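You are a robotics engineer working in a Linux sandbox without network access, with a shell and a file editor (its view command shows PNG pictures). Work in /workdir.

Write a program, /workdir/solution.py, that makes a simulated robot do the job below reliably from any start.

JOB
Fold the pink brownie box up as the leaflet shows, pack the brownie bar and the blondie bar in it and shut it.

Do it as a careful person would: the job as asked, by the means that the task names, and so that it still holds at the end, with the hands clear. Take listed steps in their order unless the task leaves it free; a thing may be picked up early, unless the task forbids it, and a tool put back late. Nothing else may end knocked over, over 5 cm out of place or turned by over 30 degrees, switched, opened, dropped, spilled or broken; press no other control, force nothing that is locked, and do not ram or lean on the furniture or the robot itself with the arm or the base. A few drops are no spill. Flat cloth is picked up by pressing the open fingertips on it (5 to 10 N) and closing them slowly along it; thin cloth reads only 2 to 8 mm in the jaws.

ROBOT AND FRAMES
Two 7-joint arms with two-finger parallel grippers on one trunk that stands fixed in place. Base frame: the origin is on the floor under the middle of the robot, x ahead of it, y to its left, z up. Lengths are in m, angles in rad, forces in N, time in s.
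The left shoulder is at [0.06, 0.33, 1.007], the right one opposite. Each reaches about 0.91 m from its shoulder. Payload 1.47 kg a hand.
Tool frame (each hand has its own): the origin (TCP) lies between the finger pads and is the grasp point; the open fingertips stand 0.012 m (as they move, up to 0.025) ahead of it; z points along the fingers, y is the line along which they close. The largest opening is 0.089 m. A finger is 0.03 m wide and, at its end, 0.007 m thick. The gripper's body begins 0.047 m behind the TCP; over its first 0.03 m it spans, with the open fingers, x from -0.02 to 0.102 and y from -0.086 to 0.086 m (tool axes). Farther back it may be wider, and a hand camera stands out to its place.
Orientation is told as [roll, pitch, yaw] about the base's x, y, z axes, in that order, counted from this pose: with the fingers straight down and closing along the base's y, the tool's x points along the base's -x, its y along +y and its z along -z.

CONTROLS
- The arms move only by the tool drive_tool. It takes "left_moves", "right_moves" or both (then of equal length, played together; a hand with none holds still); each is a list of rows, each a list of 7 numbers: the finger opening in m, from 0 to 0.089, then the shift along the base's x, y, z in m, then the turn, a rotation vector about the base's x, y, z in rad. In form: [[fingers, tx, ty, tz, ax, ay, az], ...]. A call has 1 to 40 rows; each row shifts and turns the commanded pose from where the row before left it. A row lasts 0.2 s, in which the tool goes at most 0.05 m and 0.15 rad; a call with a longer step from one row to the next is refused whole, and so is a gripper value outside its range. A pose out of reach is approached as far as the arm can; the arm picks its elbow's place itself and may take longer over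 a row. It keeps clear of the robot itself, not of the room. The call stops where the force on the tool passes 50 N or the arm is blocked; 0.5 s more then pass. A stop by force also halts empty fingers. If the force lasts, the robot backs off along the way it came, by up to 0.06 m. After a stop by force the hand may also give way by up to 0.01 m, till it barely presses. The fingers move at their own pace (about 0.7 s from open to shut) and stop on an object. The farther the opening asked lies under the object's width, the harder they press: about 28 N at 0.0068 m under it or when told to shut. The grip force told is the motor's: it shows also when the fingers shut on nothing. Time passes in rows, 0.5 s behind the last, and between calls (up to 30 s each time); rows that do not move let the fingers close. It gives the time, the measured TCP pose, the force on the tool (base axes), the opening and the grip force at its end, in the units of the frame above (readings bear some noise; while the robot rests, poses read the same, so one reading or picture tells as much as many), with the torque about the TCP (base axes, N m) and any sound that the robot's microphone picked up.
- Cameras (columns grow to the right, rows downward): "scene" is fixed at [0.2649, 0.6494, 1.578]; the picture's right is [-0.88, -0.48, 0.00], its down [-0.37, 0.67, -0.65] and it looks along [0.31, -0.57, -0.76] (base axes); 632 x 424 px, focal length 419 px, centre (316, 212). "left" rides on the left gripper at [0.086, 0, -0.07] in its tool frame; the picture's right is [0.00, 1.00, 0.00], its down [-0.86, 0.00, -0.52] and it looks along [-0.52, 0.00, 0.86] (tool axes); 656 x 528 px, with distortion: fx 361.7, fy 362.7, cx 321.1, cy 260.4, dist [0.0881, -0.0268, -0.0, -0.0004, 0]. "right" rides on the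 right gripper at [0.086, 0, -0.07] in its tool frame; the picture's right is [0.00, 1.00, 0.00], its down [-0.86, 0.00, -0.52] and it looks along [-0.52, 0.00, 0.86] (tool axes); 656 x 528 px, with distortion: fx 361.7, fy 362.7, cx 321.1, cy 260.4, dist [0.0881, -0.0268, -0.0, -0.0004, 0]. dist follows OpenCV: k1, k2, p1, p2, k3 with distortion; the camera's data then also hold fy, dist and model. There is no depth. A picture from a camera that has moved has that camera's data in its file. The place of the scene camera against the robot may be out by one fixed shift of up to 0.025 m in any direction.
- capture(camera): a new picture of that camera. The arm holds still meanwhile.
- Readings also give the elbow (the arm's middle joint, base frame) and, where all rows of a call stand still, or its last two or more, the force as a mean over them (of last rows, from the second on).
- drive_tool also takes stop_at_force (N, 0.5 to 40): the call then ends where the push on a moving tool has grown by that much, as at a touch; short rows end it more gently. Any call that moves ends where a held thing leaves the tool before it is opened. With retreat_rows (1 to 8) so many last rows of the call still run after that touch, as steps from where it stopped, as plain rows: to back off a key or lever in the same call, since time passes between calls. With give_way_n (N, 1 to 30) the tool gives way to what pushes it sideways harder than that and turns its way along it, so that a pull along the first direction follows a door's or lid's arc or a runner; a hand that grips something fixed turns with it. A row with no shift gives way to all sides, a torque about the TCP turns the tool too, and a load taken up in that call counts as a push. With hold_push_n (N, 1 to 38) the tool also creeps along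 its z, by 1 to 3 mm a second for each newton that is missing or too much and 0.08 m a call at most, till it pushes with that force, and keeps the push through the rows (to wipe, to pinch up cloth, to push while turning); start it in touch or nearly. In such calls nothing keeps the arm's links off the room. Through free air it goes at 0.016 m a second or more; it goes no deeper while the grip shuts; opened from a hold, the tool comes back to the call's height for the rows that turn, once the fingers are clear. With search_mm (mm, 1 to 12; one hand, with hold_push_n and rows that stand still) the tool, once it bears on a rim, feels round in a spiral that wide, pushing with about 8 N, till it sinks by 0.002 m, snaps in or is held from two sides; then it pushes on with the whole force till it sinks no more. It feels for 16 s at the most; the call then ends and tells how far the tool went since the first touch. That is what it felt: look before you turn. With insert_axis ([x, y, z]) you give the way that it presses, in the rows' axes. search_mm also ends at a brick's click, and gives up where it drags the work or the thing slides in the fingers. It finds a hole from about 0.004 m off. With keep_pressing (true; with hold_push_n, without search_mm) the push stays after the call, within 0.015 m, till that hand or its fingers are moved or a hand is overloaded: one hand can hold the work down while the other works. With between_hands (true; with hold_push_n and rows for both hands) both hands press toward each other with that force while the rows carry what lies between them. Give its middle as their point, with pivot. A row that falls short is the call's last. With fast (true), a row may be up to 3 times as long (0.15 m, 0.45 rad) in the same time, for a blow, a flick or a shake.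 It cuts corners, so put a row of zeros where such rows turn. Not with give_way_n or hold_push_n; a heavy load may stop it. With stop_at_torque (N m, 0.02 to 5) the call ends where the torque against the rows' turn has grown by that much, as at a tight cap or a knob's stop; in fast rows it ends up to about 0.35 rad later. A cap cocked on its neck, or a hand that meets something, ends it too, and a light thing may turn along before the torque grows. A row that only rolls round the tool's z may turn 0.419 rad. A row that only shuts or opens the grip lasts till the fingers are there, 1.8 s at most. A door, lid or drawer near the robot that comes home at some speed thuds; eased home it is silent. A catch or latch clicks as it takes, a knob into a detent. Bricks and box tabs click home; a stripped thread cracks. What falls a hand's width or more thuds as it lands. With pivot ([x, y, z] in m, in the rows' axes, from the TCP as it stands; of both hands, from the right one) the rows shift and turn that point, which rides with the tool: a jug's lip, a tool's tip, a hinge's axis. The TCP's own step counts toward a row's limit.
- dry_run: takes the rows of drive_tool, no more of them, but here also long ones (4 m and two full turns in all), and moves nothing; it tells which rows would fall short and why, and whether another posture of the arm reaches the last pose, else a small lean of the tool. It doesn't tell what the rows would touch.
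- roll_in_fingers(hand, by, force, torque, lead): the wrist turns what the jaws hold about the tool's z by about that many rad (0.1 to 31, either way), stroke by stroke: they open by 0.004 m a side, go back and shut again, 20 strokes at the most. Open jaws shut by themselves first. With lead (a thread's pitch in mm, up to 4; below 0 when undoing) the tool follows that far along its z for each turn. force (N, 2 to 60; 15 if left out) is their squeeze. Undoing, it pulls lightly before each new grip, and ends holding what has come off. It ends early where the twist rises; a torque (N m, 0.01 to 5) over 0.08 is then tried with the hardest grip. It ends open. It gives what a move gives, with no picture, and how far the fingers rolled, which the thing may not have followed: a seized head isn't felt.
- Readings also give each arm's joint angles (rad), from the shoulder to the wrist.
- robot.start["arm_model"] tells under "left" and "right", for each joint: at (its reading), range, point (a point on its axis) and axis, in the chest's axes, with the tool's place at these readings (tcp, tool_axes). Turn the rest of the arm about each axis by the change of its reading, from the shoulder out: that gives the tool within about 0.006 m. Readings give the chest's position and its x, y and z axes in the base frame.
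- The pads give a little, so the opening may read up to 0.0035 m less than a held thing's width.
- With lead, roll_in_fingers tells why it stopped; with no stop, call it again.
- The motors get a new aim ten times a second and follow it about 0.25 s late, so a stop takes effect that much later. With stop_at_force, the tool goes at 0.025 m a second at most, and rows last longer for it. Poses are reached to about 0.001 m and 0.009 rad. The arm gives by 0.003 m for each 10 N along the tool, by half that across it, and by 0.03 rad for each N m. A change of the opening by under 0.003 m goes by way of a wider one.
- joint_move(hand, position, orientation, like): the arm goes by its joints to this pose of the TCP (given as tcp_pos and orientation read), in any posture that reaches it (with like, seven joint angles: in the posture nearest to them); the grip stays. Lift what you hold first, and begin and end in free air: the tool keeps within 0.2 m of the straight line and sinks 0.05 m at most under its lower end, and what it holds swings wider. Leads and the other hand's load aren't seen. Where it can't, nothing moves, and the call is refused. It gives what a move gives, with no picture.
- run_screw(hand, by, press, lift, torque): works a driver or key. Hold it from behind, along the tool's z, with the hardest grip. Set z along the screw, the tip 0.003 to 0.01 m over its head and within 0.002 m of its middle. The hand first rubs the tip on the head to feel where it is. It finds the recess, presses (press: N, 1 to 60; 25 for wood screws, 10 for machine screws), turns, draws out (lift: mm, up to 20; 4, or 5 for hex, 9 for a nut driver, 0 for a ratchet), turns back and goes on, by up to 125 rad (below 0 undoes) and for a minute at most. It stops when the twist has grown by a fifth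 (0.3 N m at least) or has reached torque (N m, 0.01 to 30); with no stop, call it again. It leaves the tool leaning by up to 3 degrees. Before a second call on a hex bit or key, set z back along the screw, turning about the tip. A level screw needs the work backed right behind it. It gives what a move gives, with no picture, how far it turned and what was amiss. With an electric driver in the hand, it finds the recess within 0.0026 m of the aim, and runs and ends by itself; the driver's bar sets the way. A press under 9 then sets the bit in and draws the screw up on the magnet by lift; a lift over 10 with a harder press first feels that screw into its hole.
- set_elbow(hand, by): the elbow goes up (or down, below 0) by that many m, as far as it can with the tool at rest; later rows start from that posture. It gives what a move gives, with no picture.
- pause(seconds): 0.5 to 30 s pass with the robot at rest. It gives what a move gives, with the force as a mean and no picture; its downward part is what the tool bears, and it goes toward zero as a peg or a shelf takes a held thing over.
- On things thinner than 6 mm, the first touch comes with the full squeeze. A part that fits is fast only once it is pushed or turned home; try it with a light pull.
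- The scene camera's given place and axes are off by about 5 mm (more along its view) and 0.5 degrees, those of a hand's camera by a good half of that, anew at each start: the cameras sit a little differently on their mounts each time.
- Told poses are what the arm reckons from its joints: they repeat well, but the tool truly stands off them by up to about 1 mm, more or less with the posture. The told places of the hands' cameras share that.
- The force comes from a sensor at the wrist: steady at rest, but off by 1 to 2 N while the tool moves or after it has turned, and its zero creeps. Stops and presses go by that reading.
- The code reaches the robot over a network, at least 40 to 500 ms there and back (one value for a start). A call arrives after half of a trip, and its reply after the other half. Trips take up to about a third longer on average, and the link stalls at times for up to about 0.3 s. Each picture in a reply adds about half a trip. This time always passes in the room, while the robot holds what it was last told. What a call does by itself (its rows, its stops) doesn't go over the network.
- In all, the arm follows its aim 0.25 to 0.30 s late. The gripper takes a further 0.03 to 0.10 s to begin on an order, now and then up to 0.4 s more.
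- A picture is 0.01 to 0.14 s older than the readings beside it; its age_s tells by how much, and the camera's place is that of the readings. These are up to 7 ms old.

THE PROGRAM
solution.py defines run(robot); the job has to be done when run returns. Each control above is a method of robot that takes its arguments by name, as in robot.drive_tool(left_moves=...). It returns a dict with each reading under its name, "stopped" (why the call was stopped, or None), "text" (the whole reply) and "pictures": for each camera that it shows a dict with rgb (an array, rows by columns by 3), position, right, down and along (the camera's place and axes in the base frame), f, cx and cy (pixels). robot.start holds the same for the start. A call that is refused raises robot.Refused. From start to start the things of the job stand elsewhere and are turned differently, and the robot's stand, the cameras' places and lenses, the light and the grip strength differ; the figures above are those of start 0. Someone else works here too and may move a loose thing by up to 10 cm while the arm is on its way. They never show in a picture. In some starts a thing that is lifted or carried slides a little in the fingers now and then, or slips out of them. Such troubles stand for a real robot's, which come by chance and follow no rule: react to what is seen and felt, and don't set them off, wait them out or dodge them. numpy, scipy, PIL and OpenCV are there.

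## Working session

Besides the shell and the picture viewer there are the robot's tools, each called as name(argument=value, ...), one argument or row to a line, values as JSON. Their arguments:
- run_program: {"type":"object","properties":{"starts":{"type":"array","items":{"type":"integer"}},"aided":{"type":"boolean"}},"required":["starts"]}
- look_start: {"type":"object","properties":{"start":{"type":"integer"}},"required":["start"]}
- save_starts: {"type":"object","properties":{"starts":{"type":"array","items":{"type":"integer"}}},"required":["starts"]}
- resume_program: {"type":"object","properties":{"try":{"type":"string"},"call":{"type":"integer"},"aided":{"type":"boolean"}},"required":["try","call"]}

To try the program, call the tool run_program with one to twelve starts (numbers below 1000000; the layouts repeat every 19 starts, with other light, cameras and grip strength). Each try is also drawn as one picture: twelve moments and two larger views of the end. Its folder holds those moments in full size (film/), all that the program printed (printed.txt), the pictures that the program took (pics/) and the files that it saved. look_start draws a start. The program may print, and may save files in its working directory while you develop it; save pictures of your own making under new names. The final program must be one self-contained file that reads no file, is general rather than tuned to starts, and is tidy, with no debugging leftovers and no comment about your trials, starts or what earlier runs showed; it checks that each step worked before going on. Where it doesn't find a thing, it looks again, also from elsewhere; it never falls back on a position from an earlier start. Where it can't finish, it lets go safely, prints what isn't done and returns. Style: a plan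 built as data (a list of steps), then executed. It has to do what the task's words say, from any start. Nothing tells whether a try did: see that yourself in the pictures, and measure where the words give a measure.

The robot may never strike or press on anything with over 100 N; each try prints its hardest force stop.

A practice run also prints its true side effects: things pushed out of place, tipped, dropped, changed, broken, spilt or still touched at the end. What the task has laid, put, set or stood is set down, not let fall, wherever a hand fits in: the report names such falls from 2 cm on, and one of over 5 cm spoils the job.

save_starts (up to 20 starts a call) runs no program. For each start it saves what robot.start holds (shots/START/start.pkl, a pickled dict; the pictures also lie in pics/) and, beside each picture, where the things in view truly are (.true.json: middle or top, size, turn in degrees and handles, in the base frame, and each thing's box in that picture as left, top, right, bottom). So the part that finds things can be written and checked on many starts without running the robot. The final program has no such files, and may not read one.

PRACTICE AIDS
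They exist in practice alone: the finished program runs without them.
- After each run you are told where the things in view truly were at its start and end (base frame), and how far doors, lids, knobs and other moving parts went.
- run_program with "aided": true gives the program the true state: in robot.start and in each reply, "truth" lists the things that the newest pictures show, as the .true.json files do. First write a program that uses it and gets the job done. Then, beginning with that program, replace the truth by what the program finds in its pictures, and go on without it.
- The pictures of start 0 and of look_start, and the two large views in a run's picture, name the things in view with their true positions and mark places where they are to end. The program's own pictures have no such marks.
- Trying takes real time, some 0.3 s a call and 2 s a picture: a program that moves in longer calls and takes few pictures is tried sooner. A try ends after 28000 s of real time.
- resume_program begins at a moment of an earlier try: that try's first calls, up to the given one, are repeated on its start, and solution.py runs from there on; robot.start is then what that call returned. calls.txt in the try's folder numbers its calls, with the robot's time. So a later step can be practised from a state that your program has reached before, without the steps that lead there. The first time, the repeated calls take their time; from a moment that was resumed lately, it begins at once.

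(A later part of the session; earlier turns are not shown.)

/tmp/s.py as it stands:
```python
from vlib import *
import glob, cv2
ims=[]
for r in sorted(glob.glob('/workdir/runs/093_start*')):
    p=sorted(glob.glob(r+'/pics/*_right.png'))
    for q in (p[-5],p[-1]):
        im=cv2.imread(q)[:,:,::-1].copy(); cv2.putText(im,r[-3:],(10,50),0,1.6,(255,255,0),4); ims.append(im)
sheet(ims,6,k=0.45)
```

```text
truly, at the end (base frame, m): pink brownie box middle [0.496, 0.094, 0.785], turned -3.0 degrees; pink brownie box inside top [0.496, 0.096, 0.787], turned -3.0 degrees; pink brownie box wall top middle [0.491, 0.016, 0.833], turned to 88.2 degrees (shut 90.0, open 0.0); pink brownie box front wall middle [0.491, 0.012, 0.809], turned to 89.4 degrees (shut 90.0, open 0.0); pink brownie box lid flap middle [0.492, 0.023, 0.812], turned to 90.2 degrees (shut 90.0, open 0.0); pink brownie box inner wall middle [0.492, 0.02, 0.81], turned to 90.9 degrees (shut 90.0, open 0.0); pink brownie box left front ear middle [0.444, 0.018, 0.809], turned to 89.6 degrees (shut 90.0, open 0.0); pink brownie box lid middle [0.496, 0.099, 0.832], turned to 90.1 degrees (shut 90.0, open 0.0); pink brownie box left lid wing middle [0.423, 0.1, 0.814], turned to 87.7 degrees (shut 90.0, open 0.0); pink brownie box left side middle [0.419, 0.098, 0.809], turned to 89.2 degrees (shut 90.0, open 0.0); pink brownie box right lid wing middle [0.568, 0.092, 0.814], turned to 87.7 degrees (shut 90.0, open 0.0); pink brownie box right side middle [0.572, 0.09, 0.809], turned to 89.2 degrees (shut 90.0, open 0.0); pink brownie box back wall middle [0.5, 0.175, 0.809], turned to 90.6 degrees (shut 90.0, open 0.0); serving slab middle [0.622, -0.111, 0.787], turned 72.0 degrees; leaflet middle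 [0.879, 0.035, 0.916], turned -94.0 degrees
truly, parts that move: pink brownie box left side turns from 90 (shut) to 0 (open) degrees: 0 at the start, 0 to 134.2 on the way, 89.2 at the end; pink brownie box left back ear turns from 90 (shut) to 0 (open) degrees: 0 at the start, -0.2 to 159.5 on the way, 91.4 at the end; pink brownie box back wall turns from 90 (shut) to 0 (open) degrees: -0 at the start, -0.1 to 90.6 on the way, 90.6 at the end; pink brownie box left front ear turns from 90 (shut) to 0 (open) degrees: -0 at the start, -0.2 to 160 on the way, 89.6 at the end; pink brownie box front wall turns from 90 (shut) to 0 (open) degrees: -0 at the start, -0 to 90.6 on the way, 89.4 at the end; pink brownie box wall top turns from 90 (shut) to 0 (open) degrees: -0 at the start, -0 to 97.4 on the way, 88.2 at the end; pink brownie box right side turns from 90 (shut) to 0 (open) degrees: -0 at the start, -0 to 134.1 on the way, 89.2 at the end; pink brownie box inner wall turns from 90 (shut) to 0 (open) degrees: 0 at the start, 0 to 112.1 on the way, 90.9 at the end
The box is folded, packed and shut.

start 158: the program ran to its end; ended at 616 s after 282 calls; force stops 0; side effects: none; picture: runs/096_start158/film.png
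truly, at the start (base frame, m): pink brownie box middle [0.65, 0.122, 0.785], turned 11.0 degrees; brownie bar middle [0.602, -0.159, 0.8], turned -93.0 degrees; pink brownie box inside top [0.649, 0.124, 0.787], turned 11.0 degrees; blondie bar middle [0.692, -0.163, 0.8], turned -93.0 degrees; pink brownie box left back ear middle [0.531, 0.206, 0.785], turned to 0.0 degrees (shut 90.0, open 0.0); pink brownie box left lid wing middle [0.52, 0.31, 0.785], turned to 0.0 degrees (shut 90.0, open 0.0); pink brownie box left side middle [0.551, 0.103, 0.785], turned to -0.0 degrees (shut 90.0, open 0.0); pink brownie box back wall middle [0.629, 0.226, 0.785], turned to -0.0 degrees (shut 90.0, open 0.0); pink brownie box left front ear middle [0.572, -0.003, 0.785], turned to -0.0 degrees (shut 90.0, open 0.0); pink brownie box lid middle [0.61, 0.325, 0.785], turned to 0.0 degrees (shut 90.0, open 0.0)
truly, at the end (base frame, m): pink brownie box middle [0.496, 0.095, 0.785], turned -2.0 degrees; pink brownie box inside top [0.496, 0.097, 0.787], turned -2.0 degrees; pink brownie box wall top middle [0.494, 0.017, 0.833], turned to 88.9 degrees (shut 90.0, open 0.0); pink brownie box front wall middle [0.494, 0.013, 0.809], turned to 89.4 degrees (shut 90.0, open 0.0); pink brownie box lid flap middle [0.494, 0.024, 0.812], turned to 91.2 degrees (shut 90.0, open 0.0); pink brownie box left front ear middle [0.446, 0.018, 0.809], turned to 89.6 degrees (shut 90.0, open 0.0); pink brownie box inner wall middle [0.494, 0.02, 0.809], turned to 90.3 degrees (shut 90.0, open 0.0); pink brownie box lid middle [0.496, 0.1, 0.832], turned to 90.2 degrees (shut 90.0, open 0.0); pink brownie box left lid wing middle [0.424, 0.099, 0.814], turned to 87.7 degrees (shut 90.0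, open 0.0); pink brownie box left side middle [0.42, 0.098, 0.809], turned to 89.2 degrees (shut 90.0, open 0.0); pink brownie box right lid wing middle [0.569, 0.094, 0.814], turned to 87.7 degrees (shut 90.0, open 0.0); pink brownie box right side middle [0.573, 0.093, 0.809], turned to 89.3 degrees (shut 90.0, open 0.0); pink brownie box back wall middle [0.499, 0.176, 0.809], turned to 90.6 degrees (shut 90.0, open 0.0); serving slab middle [0.647, -0.161, 0.787], turned -93.0 degrees
truly, parts that move: pink brownie box left back ear turns from 90 (shut) to 0 (open) degrees: 0 at the start, -3.9 to 158 on the way, 90.4 at the end; pink brownie box left lid wing turns from 90 (shut) to 0 (open) degrees: 0 at the start, 0 to 105.7 on the way, 87.7 at the end; pink brownie box left side turns from 90 (shut) to 0 (open) degrees: -0 at the start, -0 to 136.4 on the way, 89.2 at the end; pink brownie box back wall turns from 90 (shut) to 0 (open) degrees: -0 at the start, -0.1 to 90.6 on the way, 90.6 at the end; pink brownie box left front ear turns from 90 (shut) to 0 (open) degrees: -0 at the start, -3.9 to 160.4 on the way, 89.6 at the end; pink brownie box lid turns from 90 (shut) to 0 (open) degrees: 0 at the start, -0.9 to 90.2 on the way, 90.2 at the end; pink brownie box lid flap turns from 90 (shut) to 0 (open) degrees: 0 at the start, 0 to 155.6 on the way, 91.2 at the end; pink brownie box right back ear turns from 90 (shut) to 0 (open) degrees: 0 at the start, 0 to 165 on the way, 94.4 at the end
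The box is folded, packed and shut.

start 161: the program ran to its end; ended at 486 s after 273 calls; force stops 0; side effects: none; picture: runs/096_start161/film.png
truly, at the start (base frame, m): pink brownie box middle [0.369, 0.223, 0.785], turned 11.0 degrees; brownie bar middle [0.354, -0.059, 0.8], turned -77.0 degrees; pink brownie box inside top [0.369, 0.225, 0.787], turned 11.0 degrees; blondie bar middle [0.442, -0.039, 0.8], turned -77.0 degrees; pink brownie box right side middle [0.468, 0.242, 0.785], turned to -0.0 degrees (shut 90.0, open 0.0); serving slab middle [0.398, -0.049, 0.787], turned -77.0 degrees; pink brownie box back wall middle [0.35, 0.327, 0.785], turned to -0.0 degrees (shut 90.0, open 0.0); pink brownie box front wall middle [0.389, 0.119, 0.785], turned to -0.0 degrees (shut 90.0, open 0.0); pink brownie box right back ear middle [0.449, 0.345, 0.785], turned to 0.0 degrees (shut 90.0, open 0.0); pink brownie box left side middle [0.27, 0.205, 0.785], turned to -0.0 degrees (shut 90.0, open 0.0); pink brownie box right front ear middle [0.488, 0.136, 0.785], turned to -0.0 degrees (shut 90.0, open 0.0); pink brownie box wall top middle [0.394, 0.092, 0.785], turned to -0.0 degrees (shut 90.0, open 0.0); pink brownie box left back ear middle [0.251, 0.308, 0.785], turned to 0.0 degrees (shut 90.0, open 0.0); pink brownie box inner wall middle [0.399, 0.066, 0.785], turned to 0.0 degrees (shut 90.0, open 0.0); pink brownie box left front ear middle [0.29, 0.099, 0.785], turned to -0.0 degrees (shut 90.0, open 0.0); pink brownie box lid middle [0.331, 0.426, 0.785], turned to 0.0 degrees (shut 90.0, open 0.0)
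truly, at the end (base frame, m): pink brownie box middle [0.479, 0.141, 0.785], turned -1.0 degrees; pink brownie box inside top [0.479, 0.143, 0.787], turned -1.0 degrees; pink brownie box wall top middle [0.478, 0.063, 0.833], turned to 88.6 degrees (shut 90.0, open 0.0); pink brownie box front wall middle [0.478, 0.059, 0.809], turned to 89.4 degrees (shut 90.0, open 0.0); pink brownie box lid flap middle [0.478, 0.07, 0.812], turned to 90.2 degrees (shut 90.0, open 0.0); pink brownie box left front ear middle [0.431, 0.064, 0.809], turned to 89.6 degrees (shut 90.0, open 0.0); pink brownie box inner wall middle [0.478, 0.067, 0.81], turned to 90.5 degrees (shut 90.0, open 0.0); pink brownie box lid middle [0.48, 0.146, 0.832], turned to 90.1 degrees (shut 90.0, open 0.0); serving slab middle [0.398, -0.049, 0.787], turned -77.0 degrees; pink brownie box left lid wing middle [0.407, 0.144, 0.814], turned to 87.7 degrees (shut 90.0, open 0.0); pink brownie box left side middle [0.403, 0.142, 0.809], turned to 89.2 degrees (shut 90.0, open 0.0); pink brownie box right lid wing middle [0.552, 0.142, 0.814], turned to 87.7 degrees (shut 90.0, open 0.0); pink brownie box right side middle [0.556, 0.14, 0.809], turned to 89.2 degrees (shut 90.0, open 0.0); pink brownie box back wall middle [0.481, 0.223, 0.809], turned to 90.5 degrees (shut 90.0, open 0.0); leaflet middle [0.764, 0.146, 0.916], turned -85.0 degrees
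truly, parts that move: pink brownie box right side turns from 90 (shut) to 0 (open) degrees: -0 at the start, -0 to 134.6 on the way, 89.2 at the end; pink brownie box back wall turns from 90 (shut) to 0 (open) degrees: -0 at the start, -0.1 to 90.5 on the way, 90.5 at the end; pink brownie box front wall turns from 90 (shut) to 0 (open) degrees: -0 at the start, -0 to 90.6 on the way, 89.4 at the end; pink brownie box right back ear turns from 90 (shut) to 0 (open) degrees: 0 at the start, -0.8 to 157.9 on the way, 90 at the end; pink brownie box left side turns from 90 (shut) to 0 (open) degrees: -0 at the start, -0 to 132.7 on the way, 89.2 at the end; pink brownie box right front ear turns from 90 (shut) to 0 (open) degrees: -0 at the start, -0.8 to 157.5 on the way, 89.6 at the end; pink brownie box wall top turns from 90 (shut) to 0 (open) degrees: -0 at the start, -0 to 98 on the way, 88.6 at the end; pink brownie box left back ear turns from 90 (shut) to 0 (open) degrees: 0 at the start, 0 to 162.3 on the way, 92.9 at the end
The box is folded, packed and shut.

start 164: the program ran to its end; ended at 560 s after 260 calls; force stops 0; side effects: none; picture: runs/096_start164/film.png
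truly, at the start (base frame, m): pink brownie box middle [0.383, 0.038, 0.785], turned -8.0 degrees; brownie bar middle [0.515, -0.253, 0.8], turned 84.0 degrees; pink brownie box inside top [0.383, 0.039, 0.787], turned -8.0 degrees; blondie bar middle [0.425, -0.243, 0.8], turned 84.0 degrees; pink brownie box right side middle [0.483, 0.023, 0.785], turned to -0.0 degrees (shut 90.0, open 0.0); pink brownie box right back ear middle [0.497, 0.128, 0.785], turned to 0.0 degrees (shut 90.0, open 0.0); pink brownie box right front ear middle [0.468, -0.083, 0.785], turned to -0.0 degrees (shut 90.0, open 0.0); pink brownie box back wall middle [0.398, 0.142, 0.785], turned to -0.0 degrees (shut 90.0, open 0.0); pink brownie box right lid wing middle [0.502, 0.232, 0.785], turned to 0.0 degrees (shut 90.0, open 0.0); leaflet middle [0.76, -0.084, 0.916], turned -80.0 degrees; pink brownie box front wall middle [0.368, -0.067, 0.785], turned to -0.0 degrees (shut 90.0, open 0.0); pink brownie box lid middle [0.412, 0.242, 0.785], turned to 0.0 degrees (shut 90.0, open 0.0); pink brownie box wall top middle [0.365, -0.094, 0.785], turned to -0.0 degrees (shut 90.0, open 0.0); serving slab middle [0.47, -0.248, 0.787], turned 84.0 degrees; pink brownie box inner wall middle [0.361, -0.121, 0.785], turned to 0.0 degrees (shut 90.0, open 0.0); pink brownie box left side middle [0.283, 0.052, 0.785], turned to -0.0 degrees (shut 90.0, open 0.0)
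truly, at the end (base frame, m): pink brownie box middle [0.489, 0.097, 0.785], turned -2.0 degrees; pink brownie box inside top [0.489, 0.099, 0.787], turned -2.0 degrees; pink brownie box wall top middle [0.486, 0.018, 0.833], turned to 88.8 degrees (shut 90.0, open 0.0); pink brownie box front wall middle [0.486, 0.015, 0.809], turned to 89.4 degrees (shut 90.0, open 0.0); pink brownie box left front ear middle [0.439, 0.02, 0.809], turned to 89.6 degrees (shut 90.0, open 0.0); pink brownie box lid flap middle [0.486, 0.025, 0.811], turned to 90.3 degrees (shut 90.0, open 0.0); pink brownie box inner wall middle [0.486, 0.022, 0.81], turned to 90.4 degrees (shut 90.0, open 0.0); pink brownie box lid middle [0.489, 0.101, 0.832], turned to 90.2 degrees (shut 90.0, open 0.0); pink brownie box left lid wing middle [0.416, 0.101, 0.814], turned to 87.7 degrees (shut 90.0, open 0.0); pink brownie box left side middle [0.412, 0.099, 0.809], turned to 89.2 degrees (shut 90.0, open 0.0); pink brownie box right lid wing middle [0.561, 0.096, 0.814], turned to 87.7 degrees (shut 90.0, open 0.0); pink brownie box right side middle [0.565, 0.095, 0.809], turned to 89.2 degrees (shut 90.0, open 0.0); pink brownie box back wall middle [0.491, 0.178, 0.809], turned to 90.5 degrees (shut 90.0, open 0.0); serving slab middle [0.47, -0.248, 0.787], turned 84.0 degrees; leaflet middle [0.76, -0.084, 0.916], turned -80.0 degrees; bundled apron middle [0.418, 0.652, 0.844], turned -82.0 degrees
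truly, parts that move: pink brownie box right side turns from 90 (shut) to 0 (open) degrees: -0 at the start, -0 to 134.2 on the way, 89.2 at the end; pink brownie box right back ear turns from 90 (shut) to 0 (open) degrees: 0 at the start, -0.1 to 163.1 on the way, 93.4 at the end; pink brownie box right front ear turns from 90 (shut) to 0 (open) degrees: -0 at the start, -0.2 to 158.4 on the way, 89.6 at the end; pink brownie box back wall turns from 90 (shut) to 0 (open) degrees: -0 at the start, -0.1 to 90.6 on the way, 90.5 at the end; pink brownie box right lid wing turns from 90 (shut) to 0 (open) degrees: 0 at the start, 0 to 106.5 on the way, 87.7 at the end; pink brownie box front wall turns from 90 (shut) to 0 (open) degrees: -0 at the start, -0 to 90.6 on the way, 89.4 at the end; pink brownie box lid turns from 90 (shut) to 0 (open) degrees: 0 at the start, -0.8 to 90.2 on the way, 90.2 at the end; pink brownie box wall top turns from 90 (shut) to 0 (open) degrees: -0 at the start, -0 to 97.6 on the way, 88.8 at the end
The box is folded, packed and shut.

start 165: the program ran to its end; ended at 556 s after 283 calls; force stops 0; side effects: none; picture: runs/096_start165/film.png
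truly, at the start (base frame, m): pink brownie box middle [0.618, 0.133, 0.785], turned -11.0 degrees; brownie bar middle [0.768, -0.073, 0.8], turned 156.0 degrees; pink brownie box inside top [0.619, 0.135, 0.787], turned -11.0 degrees; blondie bar middle [0.73, -0.155, 0.8], turned 156.0 degrees; pink brownie box left side middle [0.52, 0.153, 0.785], turned to -0.0 degrees (shut 90.0, open 0.0); pink brownie box left back ear middle [0.54, 0.256, 0.785], turned to 0.0 degrees (shut 90.0, open 0.0); pink brownie box left front ear middle [0.499, 0.047, 0.785], turned to -0.0 degrees (shut 90.0, open 0.0); pink brownie box back wall middle [0.639, 0.237, 0.785], turned to -0.0 degrees (shut 90.0, open 0.0); pink brownie box left lid wing middle [0.57, 0.356, 0.785], turned to 0.0 degrees (shut 90.0, open 0.0); pink brownie box front wall middle [0.598, 0.03, 0.785], turned to -0.0 degrees (shut 90.0, open 0.0); pink brownie box wall top middle [0.593, 0.003, 0.785], turned to -0.0 degrees (shut 90.0, open 0.0); pink brownie box inner wall middle [0.587, -0.024, 0.785], turned to 0.0 degrees (shut 90.0, open 0.0); pink brownie box lid middle [0.658, 0.336, 0.785], turned to 0.0 degrees (shut 90.0, open 0.0); pink brownie box right side middle [0.717, 0.114, 0.785], turned to -0.0 degrees (shut 90.0, open 0.0); pink brownie box right back ear middle [0.737, 0.217, 0.785], turned to 0.0 degrees (shut 90.0, open 0.0); pink brownie box right front ear middle [0.696, 0.008, 0.785], turned to -0.0 degrees (shut 90.0, open 0.0)
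truly, at the end (base frame, m): pink brownie box middle [0.543, 0.092, 0.785], turned -3.0 degrees; pink brownie box inside top [0.543, 0.094, 0.787], turned -3.0 degrees; pink brownie box wall top middle [0.539, 0.014, 0.833], turned to 88.8 degrees (shut 90.0, open 0.0); pink brownie box front wall middle [0.539, 0.01, 0.809], turned to 89.4 degrees (shut 90.0, open 0.0); pink brownie box lid flap middle [0.539, 0.021, 0.812], turned to 90.2 degrees (shut 90.0, open 0.0); pink brownie box left front ear middle [0.492, 0.016, 0.809], turned to 89.6 degrees (shut 90.0, open 0.0); pink brownie box inner wall middle [0.539, 0.018, 0.81], turned to 90.4 degrees (shut 90.0, open 0.0); pink brownie box lid middle [0.543, 0.097, 0.832], turned to 90.2 degrees (shut 90.0, open 0.0); pink brownie box left lid wing middle [0.47, 0.097, 0.814], turned to 87.7 degrees (shut 90.0, open 0.0); pink brownie box left side middle [0.466, 0.096, 0.809], turned to 89.2 degrees (shut 90.0, open 0.0); pink brownie box right lid wing middle [0.615, 0.091, 0.814], turned to 87.7 degrees (shut 90.0, open 0.0); pink brownie box right side middle [0.619, 0.089, 0.809], turned to 89.2 degrees (shut 90.0, open 0.0); pink brownie box back wall middle [0.546, 0.173, 0.809], turned to 90.6 degrees (shut 90.0, open 0.0); serving slab middle [0.749, -0.114, 0.787], turned 156.0 degrees
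truly, parts that move: pink brownie box left side turns from 90 (shut) to 0 (open) degrees: -0 at the start, -0 to 134.4 on the way, 89.2 at the end; pink brownie box left back ear turns from 90 (shut) to 0 (open) degrees: 0 at the start, -0.4 to 158.9 on the way, 91.2 at the end; pink brownie box left front ear turns from 90 (shut) to 0 (open) degrees: -0 at the start, -0.4 to 156.4 on the way, 89.6 at the end; pink brownie box back wall turns from 90 (shut) to 0 (open) degrees: -0 at the start, -0.1 to 90.6 on the way, 90.6 at the end; pink brownie box left lid wing turns from 90 (shut) to 0 (open) degrees: 0 at the start, 0 to 106.1 on the way, 87.7 at the end; pink brownie box front wall turns from 90 (shut) to 0 (open) degrees: -0 at the start, -0 to 90.6 on the way, 89.4 at the end; pink brownie box wall top turns from 90 (shut) to 0 (open) degrees: -0 at the start, -0 to 98 on the way, 88.8 at the end; pink brownie box inner wall turns from 90 (shut) to 0 (open) degrees: 0 at the start, 0 to 109.5 on the way, 90.4 at the end
The box is folded, packed and shut.

start 166: the program ran to its end; ended at 527 s after 290 calls; force stops 0; side effects: none; picture: runs/096_start166/film.png
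truly, at the start (base frame, m): pink brownie box middle [0.543, 0.181, 0.785], turned 39.0 degrees; brownie bar middle [0.497, -0.11, 0.8], turned -81.0 degrees; pink brownie box inside top [0.542, 0.182, 0.787], turned 39.0 degrees; blondie bar middle [0.586, -0.095, 0.8], turned -81.0 degrees; pink brownie box left back ear middle [0.399, 0.199, 0.785], turned to 0.0 degrees (shut 90.0, open 0.0); pink brownie box left side middle [0.465, 0.117, 0.785], turned to 0.0 degrees (shut 90.0, open 0.0); pink brownie box back wall middle [0.477, 0.263, 0.785], turned to -0.0 degrees (shut 90.0, open 0.0); serving slab middle [0.541, -0.102, 0.787], turned -81.0 degrees; pink brownie box left lid wing middle [0.341, 0.286, 0.785], turned to 0.0 degrees (shut 90.0, open 0.0); pink brownie box lid middle [0.413, 0.341, 0.785], turned to -0.0 degrees (shut 90.0, open 0.0); pink brownie box right back ear middle [0.555, 0.326, 0.785], turned to 0.0 degrees (shut 90.0, open 0.0); pink brownie box left front ear middle [0.533, 0.034, 0.785], turned to -0.0 degrees (shut 90.0, open 0.0); pink brownie box right side middle [0.621, 0.245, 0.785], turned to -0.0 degrees (shut 90.0, open 0.0); pink brownie box front wall middle [0.61, 0.099, 0.785], turned to -0.0 degrees (shut 90.0, open 0.0); pink brownie box right lid wing middle [0.481, 0.4, 0.785], turned to 0.0 degrees (shut 90.0, open 0.0); pink brownie box lid flap middle [0.353, 0.415, 0.785], turned to 0.0 degrees (shut 90.0, open 0.0)
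truly, at the end (base frame, m): pink brownie box middle [0.497, 0.094, 0.785], turned -2.0 degrees; pink brownie box inside top [0.497, 0.096, 0.787], turned -2.0 degrees; pink brownie box wall top middle [0.494, 0.015, 0.833], turned to 89.6 degrees (shut 90.0, open 0.0); pink brownie box front wall middle [0.494, 0.012, 0.809], turned to 89.4 degrees (shut 90.0, open 0.0); pink brownie box left front ear middle [0.447, 0.017, 0.809], turned to 89.6 degrees (shut 90.0, open 0.0); pink brownie box lid flap middle [0.495, 0.023, 0.811], turned to 90.7 degrees (shut 90.0, open 0.0); pink brownie box inner wall middle [0.494, 0.019, 0.809], turned to 89.5 degrees (shut 90.0, open 0.0); pink brownie box lid middle [0.497, 0.098, 0.832], turned to 90.3 degrees (shut 90.0, open 0.0); serving slab middle [0.541, -0.102, 0.787], turned -81.0 degrees; pink brownie box left lid wing middle [0.424, 0.098, 0.813], turned to 87.7 degrees (shut 90.0, open 0.0); pink brownie box left side middle [0.42, 0.097, 0.809], turned to 89.2 degrees (shut 90.0, open 0.0); pink brownie box right lid wing middle [0.57, 0.093, 0.813], turned to 87.7 degrees (shut 90.0, open 0.0); pink brownie box right side middle [0.574, 0.091, 0.809], turned to 89.2 degrees (shut 90.0, open 0.0); pink brownie box back wall middle [0.5, 0.175, 0.809], turned to 90.6 degrees (shut 90.0, open 0.0); leaflet middle [0.894, 0.092, 0.916], turned -108.0 degrees
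truly, parts that move: pink brownie box left back ear turns from 90 (shut) to 0 (open) degrees: 0 at the start, 0 to 161.2 on the way, 91.8 at the end; pink brownie box left side turns from 90 (shut) to 0 (open) degrees: 0 at the start, 0 to 133.7 on the way, 89.2 at the end; pink brownie box back wall turns from 90 (shut) to 0 (open) degrees: -0 at the start, -0.1 to 90.6 on the way, 90.6 at the end; pink brownie box left lid wing turns from 90 (shut) to 0 (open) degrees: 0 at the start, 0 to 105.4 on the way, 87.7 at the end; pink brownie box lid turns from 90 (shut) to 0 (open) degrees: -0 at the start, -0.8 to 90.3 on the way, 90.3 at the end; pink brownie box right back ear turns from 90 (shut) to 0 (open) degrees: 0 at the start, -0.5 to 162.5 on the way, 92.5 at the end; pink brownie box left front ear turns from 90 (shut) to 0 (open) degrees: -0 at the start, -0.1 to 159.1 on the way, 89.6 at the end; pink brownie box right side turns from 90 (shut) to 0 (open) degrees: -0 at the start, -0 to 134.4 on the way, 89.2 at the end
The box is folded, packed and shut.

start 185: the program ran to its end; ended at 643 s after 290 calls; force stops 0; side effects: none; picture: runs/096_start185/film.png
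truly, at the start (base frame, m): pink brownie box middle [0.543, 0.181, 0.785], turned 39.0 degrees; brownie bar middle [0.497, -0.11, 0.8], turned -81.0 degrees; pink brownie box inside top [0.542, 0.182, 0.787], turned 39.0 degrees; blondie bar middle [0.586, -0.095, 0.8], turned -81.0 degrees; pink brownie box left back ear middle [0.399, 0.199, 0.785], turned to 0.0 degrees (shut 90.0, open 0.0); pink brownie box back wall middle [0.477, 0.263, 0.785], turned to -0.0 degrees (shut 90.0, open 0.0); pink brownie box left lid wing middle [0.341, 0.286, 0.785], turned to 0.0 degrees (shut 90.0, open 0.0); pink brownie box left side middle [0.465, 0.117, 0.785], turned to 0.0 degrees (shut 90.0, open 0.0); pink brownie box lid middle [0.413, 0.341, 0.785], turned to -0.0 degrees (shut 90.0, open 0.0); pink brownie box right back ear middle [0.555, 0.326, 0.785], turned to 0.0 degrees (shut 90.0, open 0.0); serving slab middle [0.541, -0.102, 0.787], turned -81.0 degrees; pink brownie box right lid wing middle [0.481, 0.4, 0.785], turned to 0.0 degrees (shut 90.0, open 0.0); pink brownie box lid flap middle [0.353, 0.415, 0.785], turned to 0.0 degrees (shut 90.0, open 0.0); pink brownie box right side middle [0.621, 0.245, 0.785], turned to -0.0 degrees (shut 90.0, open 0.0); pink brownie box left front ear middle [0.533, 0.034, 0.785], turned to -0.0 degrees (shut 90.0, open 0.0); pink brownie box front wall middle [0.61, 0.099, 0.785], turned to -0.0 degrees (shut 90.0, open 0.0)
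truly, at the end (base frame, m): pink brownie box middle [0.496, 0.098, 0.785], turned -2.0 degrees; pink brownie box inside top [0.496, 0.1, 0.787], turned -2.0 degrees; pink brownie box wall top middle [0.494, 0.019, 0.833], turned to 89.8 degrees (shut 90.0, open 0.0); pink brownie box front wall middle [0.494, 0.016, 0.809], turned to 89.4 degrees (shut 90.0, open 0.0); pink brownie box lid flap middle [0.494, 0.026, 0.811], turned to 89.9 degrees (shut 90.0, open 0.0); pink brownie box left front ear middle [0.446, 0.021, 0.809], turned to 89.6 degrees (shut 90.0, open 0.0); pink brownie box inner wall middle [0.494, 0.023, 0.809], turned to 89.4 degrees (shut 90.0, open 0.0); pink brownie box lid middle [0.496, 0.102, 0.832], turned to 90.4 degrees (shut 90.0, open 0.0); pink brownie box left lid wing middle [0.424, 0.102, 0.813], turned to 87.7 degrees (shut 90.0, open 0.0); serving slab middle [0.541, -0.102, 0.787], turned -81.0 degrees; pink brownie box left side middle [0.419, 0.1, 0.809], turned to 89.3 degrees (shut 90.0, open 0.0); pink brownie box right lid wing middle [0.569, 0.097, 0.813], turned to 87.7 degrees (shut 90.0, open 0.0); pink brownie box right side middle [0.573, 0.095, 0.809], turned to 89.3 degrees (shut 90.0, open 0.0); pink brownie box back wall middle [0.499, 0.179, 0.809], turned to 90.6 degrees (shut 90.0, open 0.0); leaflet middle [0.894, 0.092, 0.916], turned -108.0 degrees
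truly, parts that move: pink brownie box left back ear turns from 90 (shut) to 0 (open) degrees: 0 at the start, 0 to 160.3 on the way, 91.8 at the end; pink brownie box back wall turns from 90 (shut) to 0 (open) degrees: -0 at the start, -0.1 to 90.6 on the way, 90.6 at the end; pink brownie box left lid wing turns from 90 (shut) to 0 (open) degrees: 0 at the start, 0 to 105.8 on the way, 87.7 at the end; pink brownie box left side turns from 90 (shut) to 0 (open) degrees: 0 at the start, 0 to 133.3 on the way, 89.3 at the end; pink brownie box lid turns from 90 (shut) to 0 (open) degrees: -0 at the start, -1 to 90.4 on the way, 90.4 at the end; pink brownie box right back ear turns from 90 (shut) to 0 (open) degrees: 0 at the start, -1.7 to 159.8 on the way, 91.3 at the end; pink brownie box right lid wing turns from 90 (shut) to 0 (open) degrees: 0 at the start, 0 to 106.6 on the way, 87.7 at the end; pink brownie box lid flap turns from 90 (shut) to 0 (open) degrees: 0 at the start, 0 to 151.6 on the way, 89.9 at the end
The box is folded, packed and shut.
```

```bash
cd /workdir; cmp solution.py runs/096_start141/solution.py && echo "solution.py is the one that ran"; cd dev && sed -i 's/093_/096_/; s/\[:,:,::-1\].copy()//' /tmp/s.py && python3 - < /tmp/s.py; grep -n "#" ../solution.py | head -20; python3 -m pyflakes ../solution.py 2>&1 | head
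```

```text
solution.py is the one that ran
64:# ---------------------------------------------------------------- motion
261:# ---------------------------------------------------------------- the things
357:# ---------------------------------------------------------------- seeing
620:# ---------------------------------------------------------------- folding
724:# ---------------------------------------------------------------- the job
750:    # ---- moving
794:    # ---- looking
884:    # ---- placing the box
949:    # ---- folding
1125:    # ---- packing and shutting
1309:# ---------------------------------------------------------------- the plan
python3.13: No module named pyflakes
```

View /workdir/m.png

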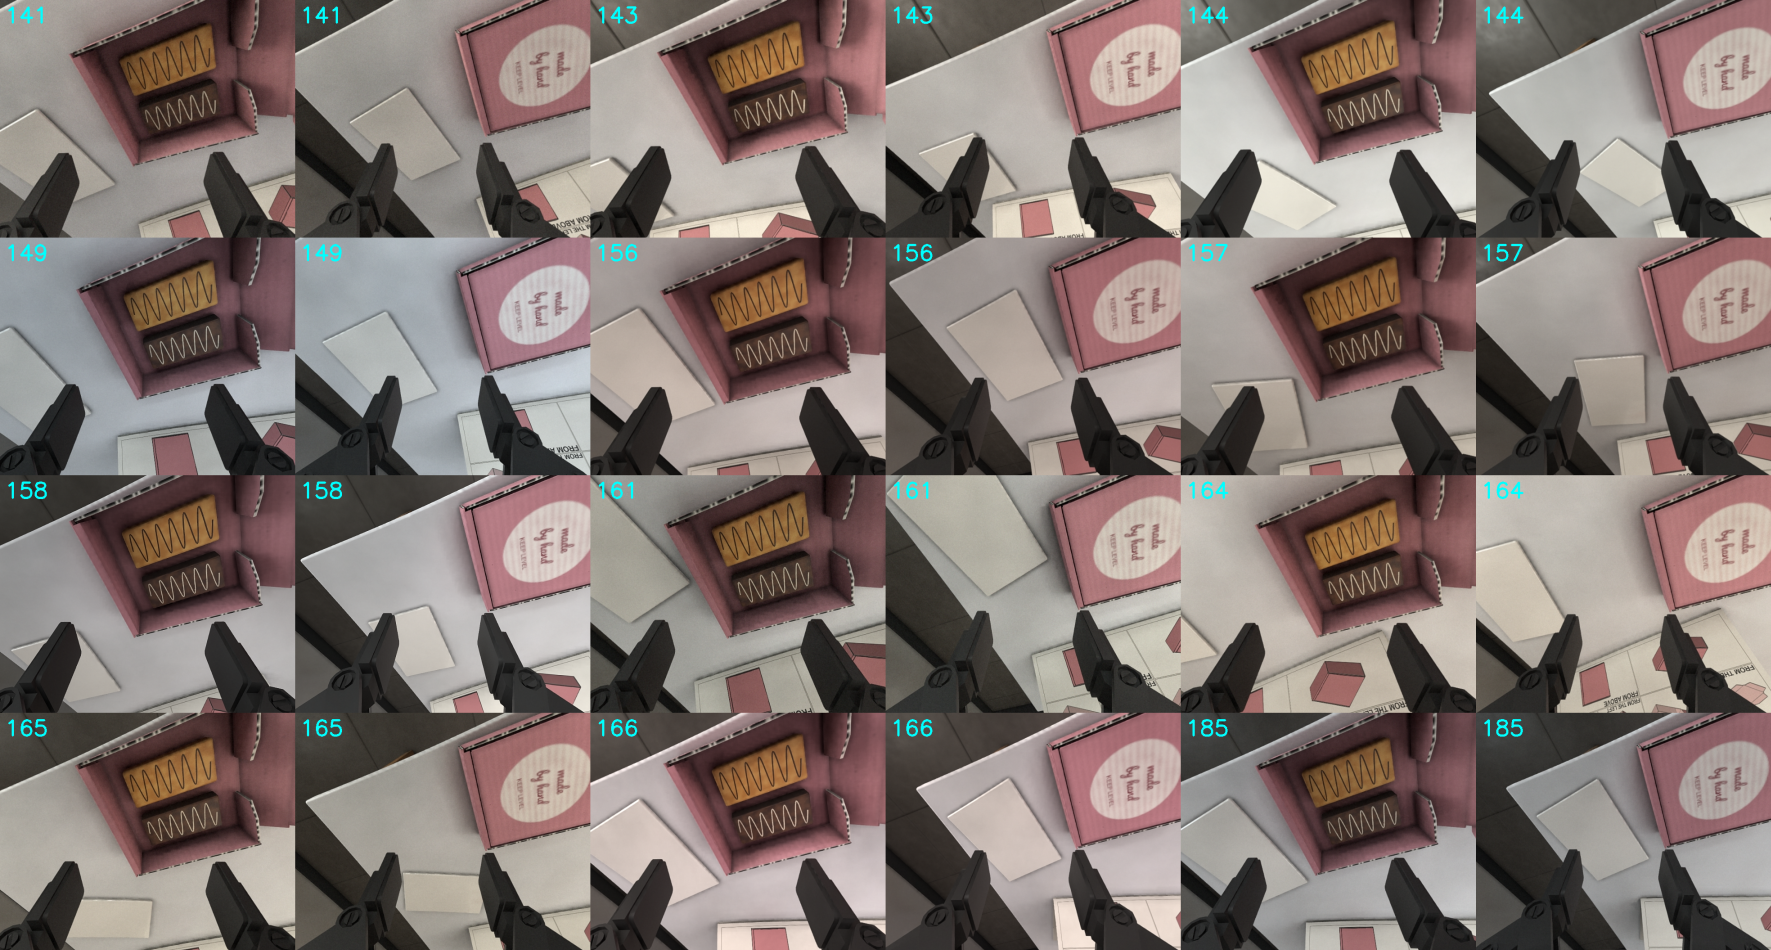

